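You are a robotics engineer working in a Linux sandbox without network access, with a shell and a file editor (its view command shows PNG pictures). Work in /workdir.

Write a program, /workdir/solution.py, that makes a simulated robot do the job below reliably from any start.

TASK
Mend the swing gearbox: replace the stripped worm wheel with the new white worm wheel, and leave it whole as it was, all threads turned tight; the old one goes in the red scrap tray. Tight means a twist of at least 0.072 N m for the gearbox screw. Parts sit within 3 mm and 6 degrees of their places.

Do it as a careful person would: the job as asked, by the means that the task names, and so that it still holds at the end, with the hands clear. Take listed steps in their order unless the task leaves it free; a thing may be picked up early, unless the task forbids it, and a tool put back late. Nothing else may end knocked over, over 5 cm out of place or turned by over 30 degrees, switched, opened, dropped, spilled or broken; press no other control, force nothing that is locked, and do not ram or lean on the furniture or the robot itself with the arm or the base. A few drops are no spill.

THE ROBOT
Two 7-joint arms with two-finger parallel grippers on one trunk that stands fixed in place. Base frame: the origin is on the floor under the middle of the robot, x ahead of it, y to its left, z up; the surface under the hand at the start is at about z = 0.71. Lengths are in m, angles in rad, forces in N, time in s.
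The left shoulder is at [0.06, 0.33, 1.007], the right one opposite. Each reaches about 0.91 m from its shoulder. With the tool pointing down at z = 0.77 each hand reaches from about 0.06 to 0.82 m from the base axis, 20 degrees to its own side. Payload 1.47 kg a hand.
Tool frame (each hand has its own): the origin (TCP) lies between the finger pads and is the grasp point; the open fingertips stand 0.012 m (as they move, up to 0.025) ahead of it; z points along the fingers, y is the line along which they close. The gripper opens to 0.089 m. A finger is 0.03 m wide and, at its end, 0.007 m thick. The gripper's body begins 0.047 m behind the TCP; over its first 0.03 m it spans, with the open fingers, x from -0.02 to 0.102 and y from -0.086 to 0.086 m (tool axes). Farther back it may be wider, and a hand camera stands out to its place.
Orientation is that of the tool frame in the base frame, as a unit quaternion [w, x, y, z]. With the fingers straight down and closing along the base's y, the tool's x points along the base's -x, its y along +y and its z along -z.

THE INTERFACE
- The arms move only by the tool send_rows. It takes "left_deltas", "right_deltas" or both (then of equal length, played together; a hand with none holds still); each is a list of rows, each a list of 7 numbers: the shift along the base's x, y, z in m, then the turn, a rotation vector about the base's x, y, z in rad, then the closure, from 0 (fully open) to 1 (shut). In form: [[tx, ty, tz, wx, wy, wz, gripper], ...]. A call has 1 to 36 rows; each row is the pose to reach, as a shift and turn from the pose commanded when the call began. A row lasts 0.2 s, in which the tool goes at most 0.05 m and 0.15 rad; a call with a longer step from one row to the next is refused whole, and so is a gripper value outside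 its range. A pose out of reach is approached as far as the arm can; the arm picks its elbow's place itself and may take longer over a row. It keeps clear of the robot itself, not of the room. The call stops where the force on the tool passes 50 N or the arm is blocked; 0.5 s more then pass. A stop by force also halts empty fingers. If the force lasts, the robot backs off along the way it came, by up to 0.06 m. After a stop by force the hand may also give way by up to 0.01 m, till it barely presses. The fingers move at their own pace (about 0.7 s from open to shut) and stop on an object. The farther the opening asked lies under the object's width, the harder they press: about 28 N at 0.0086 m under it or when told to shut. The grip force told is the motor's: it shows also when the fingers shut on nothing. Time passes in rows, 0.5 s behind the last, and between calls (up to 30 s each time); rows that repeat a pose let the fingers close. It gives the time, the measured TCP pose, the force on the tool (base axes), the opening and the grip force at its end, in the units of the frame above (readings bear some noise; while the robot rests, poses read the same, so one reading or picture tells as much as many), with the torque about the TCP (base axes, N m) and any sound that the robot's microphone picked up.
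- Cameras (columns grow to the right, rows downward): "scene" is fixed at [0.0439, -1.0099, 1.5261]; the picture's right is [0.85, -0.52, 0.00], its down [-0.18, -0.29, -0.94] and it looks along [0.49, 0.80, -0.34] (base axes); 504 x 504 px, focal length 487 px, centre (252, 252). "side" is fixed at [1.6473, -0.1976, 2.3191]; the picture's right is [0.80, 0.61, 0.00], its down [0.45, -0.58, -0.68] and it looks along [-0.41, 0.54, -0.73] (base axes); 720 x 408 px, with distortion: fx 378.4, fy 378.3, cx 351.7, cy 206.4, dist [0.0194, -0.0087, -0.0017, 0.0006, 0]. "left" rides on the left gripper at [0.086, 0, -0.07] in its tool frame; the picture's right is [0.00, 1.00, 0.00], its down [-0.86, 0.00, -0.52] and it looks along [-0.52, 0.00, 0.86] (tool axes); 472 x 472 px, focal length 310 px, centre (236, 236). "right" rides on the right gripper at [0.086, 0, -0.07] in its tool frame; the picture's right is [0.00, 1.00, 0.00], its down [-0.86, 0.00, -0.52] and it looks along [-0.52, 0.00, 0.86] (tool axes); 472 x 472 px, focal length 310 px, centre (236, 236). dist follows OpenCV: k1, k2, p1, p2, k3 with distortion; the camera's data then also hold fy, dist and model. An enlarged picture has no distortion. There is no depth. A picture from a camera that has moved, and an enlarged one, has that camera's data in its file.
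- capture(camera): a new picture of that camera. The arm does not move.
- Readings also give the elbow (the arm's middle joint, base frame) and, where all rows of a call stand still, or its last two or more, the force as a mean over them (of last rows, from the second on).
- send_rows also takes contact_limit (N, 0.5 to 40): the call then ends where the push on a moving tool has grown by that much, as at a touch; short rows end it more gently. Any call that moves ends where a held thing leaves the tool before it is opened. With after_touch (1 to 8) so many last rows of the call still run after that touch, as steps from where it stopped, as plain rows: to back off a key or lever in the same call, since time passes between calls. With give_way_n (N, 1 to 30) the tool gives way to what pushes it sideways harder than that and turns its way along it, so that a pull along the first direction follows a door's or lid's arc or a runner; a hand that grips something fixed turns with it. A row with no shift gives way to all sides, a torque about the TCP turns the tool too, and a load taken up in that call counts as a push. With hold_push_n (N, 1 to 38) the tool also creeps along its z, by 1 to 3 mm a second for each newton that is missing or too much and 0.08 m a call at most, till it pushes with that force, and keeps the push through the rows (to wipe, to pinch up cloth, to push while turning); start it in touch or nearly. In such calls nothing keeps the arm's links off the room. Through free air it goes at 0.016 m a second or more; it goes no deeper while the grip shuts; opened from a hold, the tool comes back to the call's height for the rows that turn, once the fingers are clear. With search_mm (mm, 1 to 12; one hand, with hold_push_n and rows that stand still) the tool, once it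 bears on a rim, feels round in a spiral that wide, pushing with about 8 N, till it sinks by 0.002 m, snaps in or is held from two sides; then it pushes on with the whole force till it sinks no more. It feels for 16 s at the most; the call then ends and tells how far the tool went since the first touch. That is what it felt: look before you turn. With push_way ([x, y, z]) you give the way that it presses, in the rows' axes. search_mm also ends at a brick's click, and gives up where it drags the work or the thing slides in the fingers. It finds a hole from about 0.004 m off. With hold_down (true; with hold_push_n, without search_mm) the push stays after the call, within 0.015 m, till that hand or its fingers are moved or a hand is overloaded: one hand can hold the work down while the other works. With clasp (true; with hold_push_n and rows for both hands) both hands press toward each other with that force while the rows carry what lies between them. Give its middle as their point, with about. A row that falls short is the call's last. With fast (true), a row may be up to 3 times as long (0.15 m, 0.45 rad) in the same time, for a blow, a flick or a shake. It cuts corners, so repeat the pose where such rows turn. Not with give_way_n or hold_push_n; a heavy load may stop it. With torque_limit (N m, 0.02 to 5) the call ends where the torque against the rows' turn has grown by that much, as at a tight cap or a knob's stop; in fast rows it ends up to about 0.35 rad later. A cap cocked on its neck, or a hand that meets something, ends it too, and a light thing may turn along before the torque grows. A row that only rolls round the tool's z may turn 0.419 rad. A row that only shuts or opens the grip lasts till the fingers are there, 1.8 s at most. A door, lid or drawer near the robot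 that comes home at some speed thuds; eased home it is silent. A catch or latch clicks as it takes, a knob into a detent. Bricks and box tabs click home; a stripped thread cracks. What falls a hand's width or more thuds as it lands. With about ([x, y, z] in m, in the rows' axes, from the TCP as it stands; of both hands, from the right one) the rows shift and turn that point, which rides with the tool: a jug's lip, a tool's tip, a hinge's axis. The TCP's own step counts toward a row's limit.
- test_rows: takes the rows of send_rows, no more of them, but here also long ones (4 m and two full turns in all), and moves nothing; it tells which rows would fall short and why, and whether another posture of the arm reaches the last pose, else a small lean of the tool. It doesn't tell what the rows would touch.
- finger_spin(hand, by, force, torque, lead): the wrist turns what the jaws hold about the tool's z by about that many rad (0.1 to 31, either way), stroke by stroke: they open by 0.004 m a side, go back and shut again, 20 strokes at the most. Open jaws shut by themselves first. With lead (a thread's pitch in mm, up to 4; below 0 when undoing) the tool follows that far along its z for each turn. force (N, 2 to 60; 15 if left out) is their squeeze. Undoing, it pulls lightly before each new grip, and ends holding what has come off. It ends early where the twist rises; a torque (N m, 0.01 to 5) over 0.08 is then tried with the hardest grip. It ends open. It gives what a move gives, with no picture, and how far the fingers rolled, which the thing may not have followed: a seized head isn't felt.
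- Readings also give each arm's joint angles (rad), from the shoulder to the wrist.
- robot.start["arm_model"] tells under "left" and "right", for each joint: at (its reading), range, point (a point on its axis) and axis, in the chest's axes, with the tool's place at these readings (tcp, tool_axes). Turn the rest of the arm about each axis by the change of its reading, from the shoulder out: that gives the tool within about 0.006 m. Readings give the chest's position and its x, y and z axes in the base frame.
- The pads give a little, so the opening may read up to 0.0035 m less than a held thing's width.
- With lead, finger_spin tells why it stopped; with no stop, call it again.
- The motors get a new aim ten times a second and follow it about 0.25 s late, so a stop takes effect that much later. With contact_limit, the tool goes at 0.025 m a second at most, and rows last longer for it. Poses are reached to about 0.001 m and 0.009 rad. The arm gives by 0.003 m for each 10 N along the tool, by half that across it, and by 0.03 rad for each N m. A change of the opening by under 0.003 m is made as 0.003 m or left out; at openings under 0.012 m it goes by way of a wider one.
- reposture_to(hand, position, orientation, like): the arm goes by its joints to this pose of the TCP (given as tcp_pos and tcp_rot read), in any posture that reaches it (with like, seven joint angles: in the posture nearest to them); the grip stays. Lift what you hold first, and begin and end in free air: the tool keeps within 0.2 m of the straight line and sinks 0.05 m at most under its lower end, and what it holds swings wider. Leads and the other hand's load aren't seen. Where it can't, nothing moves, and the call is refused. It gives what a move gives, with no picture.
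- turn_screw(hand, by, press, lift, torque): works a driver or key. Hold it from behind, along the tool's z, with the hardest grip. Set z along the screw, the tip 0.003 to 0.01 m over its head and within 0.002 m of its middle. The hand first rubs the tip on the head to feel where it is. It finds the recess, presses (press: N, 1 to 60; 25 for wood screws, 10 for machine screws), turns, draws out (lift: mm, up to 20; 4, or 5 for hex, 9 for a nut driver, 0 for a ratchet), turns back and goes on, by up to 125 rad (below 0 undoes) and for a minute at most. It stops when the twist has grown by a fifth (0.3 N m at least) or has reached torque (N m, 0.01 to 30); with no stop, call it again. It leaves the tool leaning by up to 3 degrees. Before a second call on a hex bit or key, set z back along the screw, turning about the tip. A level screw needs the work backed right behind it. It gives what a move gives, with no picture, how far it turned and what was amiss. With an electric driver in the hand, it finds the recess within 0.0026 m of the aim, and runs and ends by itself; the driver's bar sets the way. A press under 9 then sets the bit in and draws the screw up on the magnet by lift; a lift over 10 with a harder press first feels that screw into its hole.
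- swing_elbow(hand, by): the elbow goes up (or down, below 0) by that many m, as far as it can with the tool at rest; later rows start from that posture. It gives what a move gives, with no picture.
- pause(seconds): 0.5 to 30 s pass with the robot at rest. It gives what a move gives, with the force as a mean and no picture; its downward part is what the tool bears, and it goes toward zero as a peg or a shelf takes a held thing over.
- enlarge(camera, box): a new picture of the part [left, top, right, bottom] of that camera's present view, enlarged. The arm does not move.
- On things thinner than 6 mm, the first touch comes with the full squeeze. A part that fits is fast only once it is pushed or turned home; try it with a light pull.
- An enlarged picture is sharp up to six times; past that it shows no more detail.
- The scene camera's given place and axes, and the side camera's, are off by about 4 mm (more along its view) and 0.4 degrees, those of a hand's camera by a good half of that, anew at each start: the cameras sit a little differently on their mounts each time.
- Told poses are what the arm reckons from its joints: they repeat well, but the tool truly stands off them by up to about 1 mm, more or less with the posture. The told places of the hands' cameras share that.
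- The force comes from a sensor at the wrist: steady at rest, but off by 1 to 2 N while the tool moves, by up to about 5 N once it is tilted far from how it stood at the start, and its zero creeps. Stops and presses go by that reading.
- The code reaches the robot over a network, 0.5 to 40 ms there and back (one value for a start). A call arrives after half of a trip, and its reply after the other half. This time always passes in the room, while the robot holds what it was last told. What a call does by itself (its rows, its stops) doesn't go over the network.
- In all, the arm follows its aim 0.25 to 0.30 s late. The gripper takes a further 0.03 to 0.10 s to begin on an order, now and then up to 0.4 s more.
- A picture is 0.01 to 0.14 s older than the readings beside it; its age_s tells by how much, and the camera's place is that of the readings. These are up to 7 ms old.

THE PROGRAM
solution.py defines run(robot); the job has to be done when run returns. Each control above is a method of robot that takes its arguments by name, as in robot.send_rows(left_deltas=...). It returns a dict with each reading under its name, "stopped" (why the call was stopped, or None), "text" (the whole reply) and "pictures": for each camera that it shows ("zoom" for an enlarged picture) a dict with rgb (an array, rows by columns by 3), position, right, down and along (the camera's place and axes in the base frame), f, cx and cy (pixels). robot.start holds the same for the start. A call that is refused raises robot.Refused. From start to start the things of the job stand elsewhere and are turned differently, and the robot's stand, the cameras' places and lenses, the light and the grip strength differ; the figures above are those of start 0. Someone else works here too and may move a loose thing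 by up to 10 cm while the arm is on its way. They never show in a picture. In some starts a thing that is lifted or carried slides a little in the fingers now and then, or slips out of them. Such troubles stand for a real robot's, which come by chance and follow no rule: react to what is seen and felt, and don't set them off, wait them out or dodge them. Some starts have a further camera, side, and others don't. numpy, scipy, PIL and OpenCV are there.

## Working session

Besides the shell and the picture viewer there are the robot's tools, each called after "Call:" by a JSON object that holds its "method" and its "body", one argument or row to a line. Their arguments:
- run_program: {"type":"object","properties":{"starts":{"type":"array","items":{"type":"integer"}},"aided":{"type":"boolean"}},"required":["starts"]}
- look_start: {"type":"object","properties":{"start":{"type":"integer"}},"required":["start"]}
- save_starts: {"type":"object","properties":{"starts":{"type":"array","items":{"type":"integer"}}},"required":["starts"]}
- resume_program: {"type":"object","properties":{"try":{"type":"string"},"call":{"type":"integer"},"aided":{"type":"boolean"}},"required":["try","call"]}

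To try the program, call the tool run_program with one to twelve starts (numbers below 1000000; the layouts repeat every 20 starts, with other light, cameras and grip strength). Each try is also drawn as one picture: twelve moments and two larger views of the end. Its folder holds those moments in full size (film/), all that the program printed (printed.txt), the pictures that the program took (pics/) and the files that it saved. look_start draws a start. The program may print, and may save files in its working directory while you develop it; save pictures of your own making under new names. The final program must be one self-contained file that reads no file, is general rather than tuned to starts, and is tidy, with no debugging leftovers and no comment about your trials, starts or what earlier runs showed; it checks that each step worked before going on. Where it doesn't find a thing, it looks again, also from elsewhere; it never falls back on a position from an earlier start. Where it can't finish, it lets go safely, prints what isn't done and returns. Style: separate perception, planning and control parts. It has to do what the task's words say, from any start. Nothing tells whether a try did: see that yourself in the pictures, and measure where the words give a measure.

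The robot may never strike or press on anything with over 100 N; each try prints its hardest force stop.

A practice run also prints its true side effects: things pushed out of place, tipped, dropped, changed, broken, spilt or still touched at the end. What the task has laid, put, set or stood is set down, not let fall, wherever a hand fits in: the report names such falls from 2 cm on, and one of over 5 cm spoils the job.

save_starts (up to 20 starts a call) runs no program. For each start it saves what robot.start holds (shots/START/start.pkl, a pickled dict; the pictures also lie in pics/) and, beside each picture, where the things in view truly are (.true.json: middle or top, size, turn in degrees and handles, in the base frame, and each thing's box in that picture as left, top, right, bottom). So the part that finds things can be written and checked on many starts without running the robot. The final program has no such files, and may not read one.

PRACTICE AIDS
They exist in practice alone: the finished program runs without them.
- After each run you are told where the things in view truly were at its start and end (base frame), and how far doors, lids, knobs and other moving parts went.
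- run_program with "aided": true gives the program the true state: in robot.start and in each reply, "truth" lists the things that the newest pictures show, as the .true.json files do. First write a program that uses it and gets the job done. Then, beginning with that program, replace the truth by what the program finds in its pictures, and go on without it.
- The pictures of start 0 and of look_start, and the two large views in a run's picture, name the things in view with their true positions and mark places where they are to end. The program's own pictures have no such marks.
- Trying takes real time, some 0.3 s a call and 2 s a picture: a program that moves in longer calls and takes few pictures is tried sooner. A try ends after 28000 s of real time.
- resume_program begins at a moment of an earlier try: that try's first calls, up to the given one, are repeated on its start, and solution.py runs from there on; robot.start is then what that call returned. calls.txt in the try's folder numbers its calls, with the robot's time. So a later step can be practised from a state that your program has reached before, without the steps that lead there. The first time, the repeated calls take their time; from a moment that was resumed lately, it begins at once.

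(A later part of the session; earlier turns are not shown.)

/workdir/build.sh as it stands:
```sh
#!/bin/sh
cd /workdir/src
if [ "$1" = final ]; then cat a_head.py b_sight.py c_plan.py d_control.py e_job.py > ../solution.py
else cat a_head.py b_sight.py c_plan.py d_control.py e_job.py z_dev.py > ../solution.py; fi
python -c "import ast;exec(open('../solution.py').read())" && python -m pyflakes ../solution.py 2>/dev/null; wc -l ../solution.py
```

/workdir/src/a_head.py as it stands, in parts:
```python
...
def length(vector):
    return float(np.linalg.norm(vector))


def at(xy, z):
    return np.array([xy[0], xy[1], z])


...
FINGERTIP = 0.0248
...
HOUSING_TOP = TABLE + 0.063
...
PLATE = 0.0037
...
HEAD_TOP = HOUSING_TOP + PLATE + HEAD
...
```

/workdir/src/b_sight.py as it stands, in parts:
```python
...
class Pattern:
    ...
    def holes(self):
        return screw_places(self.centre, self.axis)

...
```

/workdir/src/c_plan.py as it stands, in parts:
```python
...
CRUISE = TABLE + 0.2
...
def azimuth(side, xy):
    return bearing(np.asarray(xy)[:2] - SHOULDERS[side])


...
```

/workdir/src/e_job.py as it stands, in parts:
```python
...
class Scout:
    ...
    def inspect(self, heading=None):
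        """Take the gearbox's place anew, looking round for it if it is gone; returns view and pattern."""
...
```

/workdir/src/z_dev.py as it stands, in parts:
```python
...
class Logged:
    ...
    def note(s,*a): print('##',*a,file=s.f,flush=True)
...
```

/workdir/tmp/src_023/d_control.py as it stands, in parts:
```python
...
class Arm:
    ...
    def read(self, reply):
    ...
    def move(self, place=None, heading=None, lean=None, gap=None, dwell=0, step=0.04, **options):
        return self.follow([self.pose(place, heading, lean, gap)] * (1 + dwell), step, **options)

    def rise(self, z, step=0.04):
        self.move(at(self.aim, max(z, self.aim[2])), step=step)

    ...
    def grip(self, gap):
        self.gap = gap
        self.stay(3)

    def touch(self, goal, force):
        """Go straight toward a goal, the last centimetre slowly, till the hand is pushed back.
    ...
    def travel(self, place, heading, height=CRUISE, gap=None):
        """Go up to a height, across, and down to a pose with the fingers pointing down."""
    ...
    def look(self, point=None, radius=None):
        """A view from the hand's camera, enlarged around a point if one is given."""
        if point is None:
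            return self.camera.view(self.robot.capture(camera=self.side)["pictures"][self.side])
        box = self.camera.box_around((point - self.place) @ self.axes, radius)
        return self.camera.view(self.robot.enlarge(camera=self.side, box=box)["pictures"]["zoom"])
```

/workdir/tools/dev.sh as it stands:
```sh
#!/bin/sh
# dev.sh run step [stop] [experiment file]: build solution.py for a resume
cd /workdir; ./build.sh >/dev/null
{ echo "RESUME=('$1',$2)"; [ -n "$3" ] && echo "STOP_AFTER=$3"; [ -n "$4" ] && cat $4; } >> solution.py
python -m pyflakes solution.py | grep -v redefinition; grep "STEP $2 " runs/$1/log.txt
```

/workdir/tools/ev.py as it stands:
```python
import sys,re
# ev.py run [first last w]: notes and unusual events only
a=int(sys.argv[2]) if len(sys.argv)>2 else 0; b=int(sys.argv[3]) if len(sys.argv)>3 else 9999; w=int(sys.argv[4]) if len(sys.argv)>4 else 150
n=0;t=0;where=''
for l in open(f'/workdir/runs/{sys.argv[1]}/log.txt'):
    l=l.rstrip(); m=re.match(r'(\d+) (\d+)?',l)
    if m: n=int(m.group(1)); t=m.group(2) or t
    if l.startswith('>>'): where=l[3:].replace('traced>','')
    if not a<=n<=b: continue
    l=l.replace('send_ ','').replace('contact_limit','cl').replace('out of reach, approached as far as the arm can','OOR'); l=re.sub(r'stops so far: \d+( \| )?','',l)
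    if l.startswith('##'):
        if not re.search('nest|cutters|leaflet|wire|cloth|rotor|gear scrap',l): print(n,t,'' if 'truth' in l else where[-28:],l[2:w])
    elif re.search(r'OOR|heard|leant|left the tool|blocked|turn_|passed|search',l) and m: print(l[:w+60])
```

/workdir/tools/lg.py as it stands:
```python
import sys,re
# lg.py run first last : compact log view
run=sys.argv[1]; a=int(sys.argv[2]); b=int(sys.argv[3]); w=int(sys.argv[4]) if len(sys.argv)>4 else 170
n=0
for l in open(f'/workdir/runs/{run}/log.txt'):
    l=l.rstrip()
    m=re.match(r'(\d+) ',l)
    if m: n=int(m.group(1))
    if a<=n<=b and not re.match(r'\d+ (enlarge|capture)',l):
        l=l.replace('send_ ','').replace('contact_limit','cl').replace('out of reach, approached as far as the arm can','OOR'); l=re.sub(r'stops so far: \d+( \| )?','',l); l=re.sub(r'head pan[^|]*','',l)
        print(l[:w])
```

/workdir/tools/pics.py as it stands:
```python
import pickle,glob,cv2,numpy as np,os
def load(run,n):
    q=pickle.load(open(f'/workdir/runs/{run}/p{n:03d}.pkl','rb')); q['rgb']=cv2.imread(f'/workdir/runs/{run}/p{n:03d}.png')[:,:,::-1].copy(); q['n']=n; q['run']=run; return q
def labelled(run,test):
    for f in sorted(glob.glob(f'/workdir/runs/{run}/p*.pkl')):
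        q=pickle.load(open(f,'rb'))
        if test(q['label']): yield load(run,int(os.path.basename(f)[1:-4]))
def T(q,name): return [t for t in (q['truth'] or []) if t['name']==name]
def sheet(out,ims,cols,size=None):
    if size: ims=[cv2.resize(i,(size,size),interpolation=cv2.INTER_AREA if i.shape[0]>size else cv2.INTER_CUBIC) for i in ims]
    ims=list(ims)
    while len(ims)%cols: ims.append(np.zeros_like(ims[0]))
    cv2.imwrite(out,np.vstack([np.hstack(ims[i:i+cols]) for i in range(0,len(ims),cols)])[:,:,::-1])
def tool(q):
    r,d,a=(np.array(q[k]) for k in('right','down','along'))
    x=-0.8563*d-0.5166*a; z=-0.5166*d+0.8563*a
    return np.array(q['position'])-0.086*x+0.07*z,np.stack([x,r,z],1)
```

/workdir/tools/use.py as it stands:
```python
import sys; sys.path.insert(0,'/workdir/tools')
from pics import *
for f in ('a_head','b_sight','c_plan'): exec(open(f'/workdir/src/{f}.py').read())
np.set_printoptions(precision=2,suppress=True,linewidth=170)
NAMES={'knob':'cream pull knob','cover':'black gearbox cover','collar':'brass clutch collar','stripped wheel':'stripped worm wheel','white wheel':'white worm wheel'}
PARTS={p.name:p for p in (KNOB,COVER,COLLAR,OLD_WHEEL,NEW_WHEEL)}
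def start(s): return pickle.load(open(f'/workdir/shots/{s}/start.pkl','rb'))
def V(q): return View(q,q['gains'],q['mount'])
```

```bash
cd /workdir && grep -h "search_mm" runs/02[35]_*/log.txt | cut -d' ' -f1,7,9-12,24- | cut -c1-330 | head -20; grep -h -i "passed\|50 N" runs/025_start131/log.txt | cut -c1-250|head -3; python tools/ev.py 025_start131 249 262 | cut -c1-150
```

```text
459 0.8418 F 0.5 0.8 2.0 the right tool went since the first touch: [-0.0008, -0.0002, -0.0107] | heard: snap | stopped in row 11 (right hand): it sank and bears again, or is held from two sides; the commanded pose is now the measured one
270 0.8179 F -2.1 -1.3 -0.1 the right tool went since the first touch: [0.0004, 0.0006, -0.0016] | stopped in row 11 (right hand): it sank and bears again, or is held from two sides; the commanded pose is now the measured one
272 0.8165 F -1.8 -1.5 9.1 the right tool went since the first touch: [-0.0067, -0.0017, -0.0014]
424 0.8409 F 0.5 1.3 -0.6 the right tool went since the first touch: [-0.0015, 0.0005, -0.0114] | heard: snap | stopped in row 11 (right hand): it sank and bears again, or is held from two sides; the commanded pose is now the measured one
212 0.8 F -0.2 0.4 1.0 the right tool went since the first touch: [0.0002, -0.0014, -0.0002] | stopped in row 11 (right hand): it sank and bears again, or is held from two sides; the commanded pose is now the measured one
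247 0.8021 F 0.2 -0.2 0.2 the right tool went since the first touch: [0.0008, 0.0005, -0.0282] | stopped in row 11 (right hand): the force on the tool passed its limit at 50 N (the readings are from after the stop); the commanded pose is now the measured one
239 0.8167 F -1.0 -1.4 8.1 the right tool went since the first touch: [-0.0004, -0.0002, -0.0006]
247 555 send_ r 0.3962 -0.1378 0.8021 h0.771 F 0.2 -0.2 0.2 Tz -0.01 o 0.0268 J -0.7 -0.3 0.01 n=11 hold_push_n=10 search_mm=3 the right tool went since the first touch: [0.0008, 0.0005, -0.0282] | stopped in row 11 (right hand): the force on the too
249 557 seat>slide_down>touch[cover]  slide_down False
251 561 on>seat>lift_off>rise[cover]  TROUBLE the cover does not go down to its seat
252 561   truth pedestal fan motor [0.43, -0.106, 0.766] -136.0 0
252 561   truth white worm wheel [0.394, -0.141, 0.772] 91.0 0
252 561   truth brass clutch collar [0.394, -0.141, 0.795] -136.0 0
252 561   truth black gearbox cover [0.395, -0.14, 0.866] -137.0 0
260 572   truth black gearbox cover [0.344, 0.043, 0.725] -136.0 0
260 572   truth screws [0.301, 0.044, 0.718] 0 [0.34, -0.001, 0.716] 66 [0.345, 0.085, 0.718] 0
260 572 let_go>park>set_down[cover]  find_part [(([0.3433, 0.0435, 0.741 ]), 1.9755549430847168)]
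```

```bash
cd /workdir && python - <<'E'
exec(open('tools/use.py').read())
np.set_printoptions(precision=4)
ims=[]
for n in (58,72):
    q=load('025_start132',n); ims.append(np.uint8((q['rgb'][220:400,140:320]/255.)**0.6*255)); print(q['mount'],T(q,'gearbox screw'),q['tcp'])
sheet('tmp/a.png',ims,2,620)
E
grep "calibrate\|find_pattern" runs/025_start132/log.txt | head -8; grep -h "calibrate" runs/025_*/log.txt | cut -c1-120
```

```text
[-0.0006  0.001  -0.0006 -0.001  -0.0006 -0.0002] [{'name': 'gearbox screw', 'centre': [0.578, -0.073, 0.773], 'size': [0.009, 0.009, 0.015], 'yaw': -87.0, 'tilt': 0, 'foot_top_z': [0.765, 0.78]}, {'name': 'gearbox screw', 'centre': [0.575, -0.133, 0.773], 'size': [0.009, 0.009, 0.015], 'yaw': -92.0, 'tilt': 0, 'foot_top_z': [0.765, 0.78]}, {'name': 'gearbox screw', 'centre': [0.637, -0.136, 0.773], 'size': [0.009, 0.009, 0.015], 'yaw': -92.0, 'tilt': 0, 'foot_top_z': [0.765, 0.78]}] [ 0.5796 -0.0737  0.8043]
[-0.0006  0.001  -0.0006 -0.001  -0.0006 -0.0002] [{'name': 'gearbox screw', 'centre': [0.578, -0.073, 0.773], 'size': [0.009, 0.009, 0.015], 'yaw': -87.0, 'tilt': 0, 'foot_top_z': [0.765, 0.78]}, {'name': 'gearbox screw', 'centre': [0.575, -0.133, 0.773], 'size': [0.009, 0.009, 0.015], 'yaw': -92.0, 'tilt': 0, 'foot_top_z': [0.765, 0.78]}, {'name': 'gearbox screw', 'centre': [0.637, -0.136, 0.773], 'size': [0.009, 0.009, 0.015], 'yaw': -92.0, 'tilt': 0, 'foot_top_z': [0.765, 0.78]}] [ 0.5806 -0.0737  0.8043]
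## find_pattern [ 0.6094 -0.1016] 1.5350 sc [1.18 1.13 1.12] off [0.1 0.4 0.3]
## find_pattern [ 0.6108 -0.1041] 1.5338 sc [1.1 1.11 0.98] off [0.2 0.3 0.2]
## find_pattern [ 0.6111 -0.1038] 1.5327 sc [1.11 1.14 1. ] off [0.3 0.2 0.1]
## find_pattern [ 0.6096 -0.1056] 1.5346 sc [1.16 1.11 1.27] off [0.3 0.1 0.2]
## calibrate (np.True_, ([-0.0006, 0.001 , -0.0006, -0.001 , -0.0006, -0.0002]))
## find_pattern [ 0.6102 -0.105 ] 1.5319 sc [1.09 1.14 1.01] off [0.1 0. 0.1]
## find_pattern [ 0.6102 -0.105 ] 1.5329 sc [1.08 1.14 0.99] off [0.1 0.2 0.1]
## find_pattern [ 0.6092 -0.1046] 1.5349 sc [1.11 1.15 1.08] off [0.1 0.2 0.1]
## calibrate (np.True_, ([-0.0001, -0.0023, 0.0026, 0.0018, 0.0001, 0.0001]))
## calibrate (np.True_, ([ 0.0009, -0.0003, 0.0027, 0.  , 0.0005, 0.0001]))
## calibrate (np.True_, ([ 0.0008, 0.0004, 0.0075, -0.0003, 0.0007, 0.0003]))
## calibrate (np.True_, ([-0.0015, -0.0012, -0.0064, 0.001 , -0.0015, -0.0006]))
## calibrate (np.True_, ([-0.001 , 0.0023, 0.0071, -0.0025, -0.0007, -0.0002]))
## calibrate (np.True_, ([ 0.0015, 0.0006, 0.0042, -0.0007, 0.0011, 0.0004]))
## calibrate (np.True_, ([ 0.0002, 0.0022, -0.0023, -0.0017, 0.0002, 0.0001]))
## calibrate (np.True_, ([-0.0006, 0.001 , -0.0006, -0.001 , -0.0006, -0.0002]))
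## calibrate (np.True_, ([ 0.0031, -0.  , 0.0001, -0.0001, 0.0023, 0.0009]))
## calibrate (np.True_, ([ 0.0005, -0.0007, -0.0001, 0.0006, 0.0006, 0.0003]))
## calibrate (np.True_, ([-0.0004, 0.0001, 0.0006, -0.0007, -0.0002, -0.  ]))
## calibrate (np.True_, ([-0.0002, -0.0006, -0.001 , 0.0005, -0.0003, -0.0002]))
```

View /workdir/tmp/a.png

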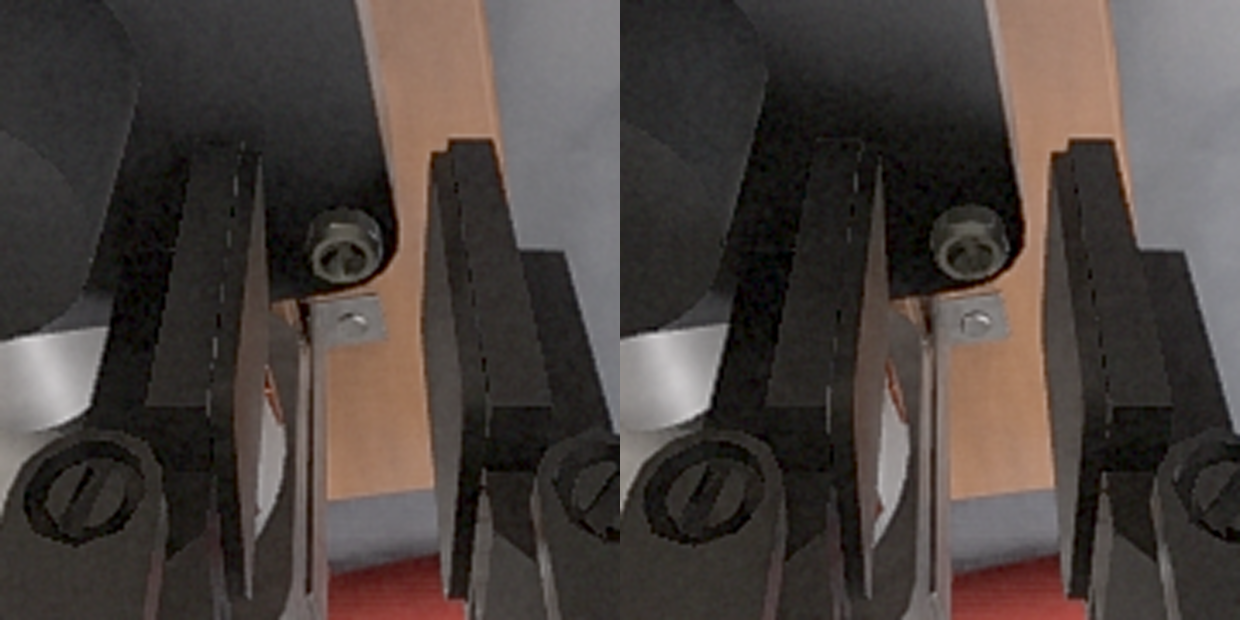

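```bash
cd /workdir && for s in 120 121 122 123 125 126 131 132 133 137 138 139; do echo -n "$s: "; grep -A1 "set_down>touch\|spin>touch\|pull_knob>touch" runs/025_start$s/log.txt | grep "stopped" | awk '{printf "%s%s(%s) ",$4,$7,$16}' | cut -c1-230; done; python tools/lg.py 025_start132 34 51 150 | grep -v "^>>" | head -24
```

```text
120: l0.7999(0.0) r0.7442(0.0216) r0.8017(0.0192) r0.8098(0.0) r0.8017(0.0189) r0.8098(0.0) r0.8017(0.0189) r0.8096(0.0) r0.7489(0.0267) r0.736(0.0189) r0.7562(0.0147) l0.7592(0.0147) r0.7546(0.0147) 
121: l0.8007(0.0) r0.7422(0.0215) r0.8015(0.0191) r0.8053(0.0) r0.8013(0.0188) r0.8089(0.0) r0.8014(0.0188) r0.8088(0.0) r0.8011(0.0188) r0.8086(0.0) r0.7488(0.0267) r0.7365(0.0188) r0.7556(0.0148) 
122: l0.7996(0.0) r0.7421(0.0216) r0.8016(0.0192) r0.8096(0.0) r0.8018(0.0187) r0.8096(0.0) r0.8017(0.0187) r0.8093(0.0) r0.749(0.0268) r0.7365(0.0187) r0.7558(0.0148) l0.7598(0.0151) r0.7561(0.0143) r0.7615(0.0268) r0.7538(0.0268) 
123: l0.7998(0.0) r0.7432(0.0216) r0.8008(0.0192) r0.8087(0.0) r0.8014(0.0187) r0.8096(0.0) r0.8017(0.0187) r0.8096(0.0) r0.7489(0.0268) r0.7355(0.0187) r0.7552(0.0149) l0.7596(0.0149) r0.7548(0.0144) r0.8018(0.0187) r0.8048(0.0) r0.80
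125: l0.7988(0.0) r0.7425(0.0215) r0.801(0.0191) r0.8092(0.0) r0.8013(0.0187) r0.8093(0.0) r0.8009(0.0187) r0.8091(0.0) r0.7483(0.0269) r0.7361(0.0187) r0.7557(0.0148) l0.7601(0.0148) r0.7554(0.0148) r0.8019(0.0187) r0.8043(0.0) r0.801
126: l0.7996(0.0) r0.7415(0.0216) r0.8015(0.0192) r0.8093(0.0) r0.8016(0.0188) r0.8092(0.0) r0.8015(0.0188) r0.8094(0.0) r0.7483(0.0268) r0.736(0.0188) r0.7559(0.0148) l0.7596(0.0148) r0.7549(0.0144) r0.8024(0.0188) r0.8049(0.0) r0.802
131: l0.7989(0.0) r0.7417(0.0216) r0.8012(0.0192) r0.8091(0.0) r0.8014(0.0189) r0.8092(0.0) r0.8014(0.0189) r0.8092(0.0) r0.7492(0.0268) r0.7364(0.0189) r0.7563(0.0148) l0.7599(0.0144) r0.756(0.0144) 
132: l0.7987(0.0) r0.7427(0.0211) r0.8043(0.0191) r0.8043(0.0191) r0.8043(0.0191) r0.8043(0.0191) 
133: l0.7997(0.0) r0.742(0.0216) r0.8017(0.0192) r0.8096(0.0) r0.8019(0.0188) r0.8097(0.0) r0.8014(0.0188) r0.8094(0.0) r0.7483(0.0268) r0.7361(0.0188) r0.7552(0.0148) l0.7605(0.0144) r0.7522(0.0144) 
137: l0.7995(0.0) r0.7421(0.0217) r0.8017(0.0192) r0.8096(0.0) r0.8015(0.0189) r0.8093(0.0) r0.8015(0.0189) r0.8095(0.0) r0.7489(0.0267) r0.7358(0.0189) r0.7563(0.0149) l0.7596(0.0143) r0.7554(0.0149) 
138: l0.7999(0.0) r0.7423(0.0216) r0.8018(0.0192) r0.8095(0.0) r0.8017(0.0189) r0.8097(0.0) r0.8017(0.0189) r0.8095(0.0) r0.7487(0.0267) r0.7354(0.0184) r0.7559(0.0149) l0.7598(0.0143) r0.7544(0.0149) r0.803(0.0189) r0.8051(0.0) r0.802
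139: l0.799(0.0) r0.7421(0.0215) r0.8017(0.0191) r0.8049(0.0) r0.8015(0.0188) r0.8097(0.0) r0.8016(0.0188) r0.8096(0.0) r0.8018(0.0188) r0.8096(0.0) r0.7487(0.0267) r0.7356(0.0188) r0.7555(0.0149) l0.7595(0.0149) 
34 53 l 0.5831 -0.0635 0.8055 h-2.571 F -3.2 -0.2 0.6 Tz 0.31 o 0.0 J 2.8 0.1 -2.73 n=34
35 54 l 0.5839 -0.0645 0.7987 h-2.569 F -2.6 -2.0 1.4 Tz 0.35 o 0.0 J 2.8 0.1 -2.73 n=8 cl=5 stopped in row 3 (left hand): touch
36 56 l 0.585 -0.0654 0.7971 h-2.574 F -7.1 2.5 23.6 Tz 0.3 o 0.0 J 2.8 0.0 -2.74 n=7 hold_push_n=24 push_way=[0, 0, -1] hold_down=True
37 57 r 0.6095 -0.1048 0.8421 h-0.994 F 3.6 0.2 -3.5 Tz 0.0 o 0.0215 J 0.8 0.3 1.2 n=1
38 58 r 0.6095 -0.1048 0.8421 h-0.994 F 5.5 0.7 -7.1 Tz 0.0 o 0.0215 J 0.8 0.3 1.2 n=1
39 59 r 0.6095 -0.1048 0.8421 h-0.994 F 7.4 1.4 -10.8 Tz 0.02 o 0.0215 J 0.8 0.3 1.2 n=1
40 59 r 0.6092 -0.1047 0.8424 h-0.994 F 9.0 1.8 -13.9 Tz -0.02 o 0.0215 J 0.8 0.3 1.2 n=1
41 60 r 0.6088 -0.1047 0.8426 h-0.997 F 9.9 2.4 -16.5 Tz -0.02 o 0.0215 J 0.8 0.3 1.2 n=1
42 62 r 0.6098 -0.1051 0.8539 h-0.994 F 0.1 -0.2 -0.2 Tz 0.0 o 0.0211 J 0.8 0.3 1.2 n=1 heard: pop
43 63 l 0.5279 0.0227 0.9484 h-2.564 F -3.2 -0.9 0.9 Tz 0.34 o 0.0 J 2.2 0.1 -2.49 n=6
44 64 l 0.5288 0.0199 0.9661 h-2.563 F -3.4 -0.2 0.8 Tz 0.31 o 0.0 J 2.2 0.1 -2.47 n=1
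45 68 l 0.33 0.4503 1.0003 h-1.082 F -0.4 0.4 -0.2 Tz 0.0 o 0.0 J 0.1 -0.3 -1.22 n=19
46 71 repos l 0.3301 0.4498 1.0003 h0.419 F -0.1 0.5 0.6 Tz -0.01 o 0.0 J -0.4 -0.0 0.01
47 73 r 0.6099 -0.1054 0.8655 h-0.994 F 0.8 0.2 -0.1 Tz -0.01 o 0.0211 J 0.8 0.3 1.21 n=8 cl=15
48 73 r 0.61 -0.1045 0.8725 h-0.994 F 0.7 -0.5 -0.5 Tz 0.0 o 0.0211 J 0.8 0.3 1.21 n=1
49 76 r 0.4834 -0.2547 0.7874 h-0.994 F 0.3 -0.3 -0.2 Tz 0.0 o 0.0211 J 0.7 0.2 1.02 n=9
50 80 r 0.4837 -0.2553 0.7427 h-0.994 F 0.1 -0.3 0.3 Tz 0.01 o 0.0211 J 0.7 0.4 0.9 n=8 cl=3 stopped in row 7 (right hand): touch
51 81 r 0.4838 -0.2552 0.7427 h-0.994 F 0.2 -0.2 0.0 Tz 0.01 o 0.0371 J 0.7 0.4 0.9 n=3
```

```bash
cd /workdir && cat > tmp/x2.py <<'E'
def experiment(job,robot):
    arm,scout=job.right,job.scout
    def yaw(xy):
        arm.look(at(xy,HEAD_TOP),0.015); return [t['yaw'] for t in robot.truth if t['name']=='gearbox screw' and length(np.array(t['centre'][:2])-xy)<0.01]
    for screw,clear in ((1,0.0006),(2,0.0)):
        xy=scout.inspect()[1].holes[screw]
        h=azimuth('right',xy)
        arm.travel(at(xy,HEAD_TOP+FINGERTIP+0.014),h,gap=0.015)
        arm.touch(at(xy,HOUSING_TOP+PLATE+FINGERTIP-0.003),3)
        arm.move(at(xy,arm.place[2]+clear),steady=True)
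        arm.grip(0); robot.note('start',yaw(xy),arm.reply['right_grip_force'])
        for way,n in ((-1,6),(1,10),(-1,14)):
            tz=[]
            for k in range(n):
                arm.move(heading=arm.heading+way*0.12,dwell=1,steady=True); tz.append(arm.twist)
            robot.note('way',way,tz,yaw(xy),arm.opening,arm.force)
        arm.grip(0.015); robot.note('open',arm.twist); arm.rise(CRUISE)
    return True
E
tools/dev.sh 025_start120 2 2 tmp/x2.py 2>/dev/null
```

```text
## STEP 2 after call 51
```

Call:
{"method": "resume_program", "body": {
  "try": "025_start120",
  "call": 51,
  "aided": true
}}

```text
start 120: the program ran to its end; ended at 171 s after 84 calls; force stops 0; side effects: none; picture: runs/027_start120/film.png
truly, at the start (base frame, m): pedestal fan motor middle [0.497, -0.101, 0.766], turned -88.0 degrees; white worm wheel middle [0.536, -0.286, 0.736], turned 135.0 degrees; black gearbox cover middle [0.498, -0.151, 0.788], turned -88.0 degrees; gearbox screw middle [0.466, -0.122, 0.773], turned -88.0 degrees; gearbox screw middle [0.468, -0.182, 0.773], turned -88.0 degrees; gearbox screw middle [0.53, -0.18, 0.773], turned -88.0 degrees; cream pull knob middle [0.498, -0.151, 0.823], turned -88.0 degrees; gear scrap top [0.509, 0.087, 0.714], turned -80.0 degrees; blue screwdriver middle [0.467, -0.34, 0.733], turned -90.0 degrees; gear board middle [0.515, -0.34, 0.721], turned -90.0 degrees; red scrap tray middle [0.509, 0.087, 0.722], turned -80.0 degrees; gearbox leaflet middle [0.706, -0.098, 0.844], turned -90.0 degrees; copper wire middle [0.63, 0.333, 0.718]
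truly, at the end (base frame, m): pedestal fan motor middle [0.496, -0.101, 0.766], turned -88.0 degrees; white worm wheel middle [0.536, -0.286, 0.736], turned 135.0 degrees; black gearbox cover middle [0.498, -0.151, 0.788], turned -89.0 degrees; gearbox screw middle [0.466, -0.122, 0.773], turned -89.0 degrees; gearbox screw middle [0.468, -0.182, 0.773], turned -87.0 degrees; gearbox screw middle [0.53, -0.18, 0.773], turned -89.0 degrees; cream pull knob middle [0.379, -0.276, 0.723], turned -87.0 degrees; gear scrap top [0.509, 0.087, 0.714], turned -80.0 degrees; gearbox leaflet middle [0.706, -0.098, 0.844], turned -90.0 degrees; blue screwdriver middle [0.467, -0.34, 0.733], turned -90.0 degrees; gear board middle [0.515, -0.34, 0.721], turned -90.0 degrees; red scrap tray middle [0.509, 0.087, 0.722], turned -80.0 degrees; wire spool middle [0.35, 0.794, 0.785], turned -90.0 degrees; copper wire middle [0.63, 0.333, 0.718]; red side cutters middle [0.931, -0.092, 0.719], turned 45.0 degrees
truly, parts that move: red side cutters handle turns from 0 (shut) to 38 (open) degrees: -0 at the start, -0 to -0 on the way, -0 at the end
calls 135 cpu 1
```

```bash
cd /workdir && grep "^## \(way\|start\|open\|CRASH\|TROU\)" runs/027_start120/log.txt; tail -3 runs/027_start120/log.txt | cut -c1-200
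```

```text
## start [-88.0] 27.7
## way -1 [0.01, 0.02, 0.0, 0.02, 0.04, -0.01] [-101.0] 0.0087 [-0.8  0.  -0.1]
## way 1 [-0.01, -0.02, 0.01, -0.02, -0.01, -0.02, 0.0, 0.01, 0.01, 0.01] [-47.0] 0.0087 [-0.1  0.  -0.2]
## way -1 [0.0, -0.01, -0.01, -0.02, 0.01, 0.05, 0.03, 0.03, 0.0, 0.02, 0.03, 0.04, 0.01, 0.01] [-87.0] 0.0087 [ 0.3  0.4 -0.2]
## open -0.01
## start [-88.0] 28.3
## way -1 [0.02, 0.01, 0.01, 0.03, 0.03, 0.03] [-103.0] 0.0087 [ 0.3 -2.9  0. ]
## way 1 [0.0, -0.04, -0.01, -0.01, -0.01, -0.02, 0.01, -0.01, -0.01, 0.0] [-48.0] 0.0087 [-1.2 -3.7 -0.1]
## way -1 [-0.01, 0.0, 0.02, 0.02, 0.03, 0.05, 0.01, 0.01, 0.01, 0.03, 0.05, 0.05, 0.03, 0.0] [-89.0] 0.0087 [ 0.1 -0.6 -0.2]
## open 0.01
## open 0.01
>> experiment>rise
135 171 send_ r 0.5296 -0.1799 0.9095 h-0.887 F 0.3 -0.4 -0.3 Tz 0.0 o 0.0144 J 2.6 -0.2 1.36 n=3 
```

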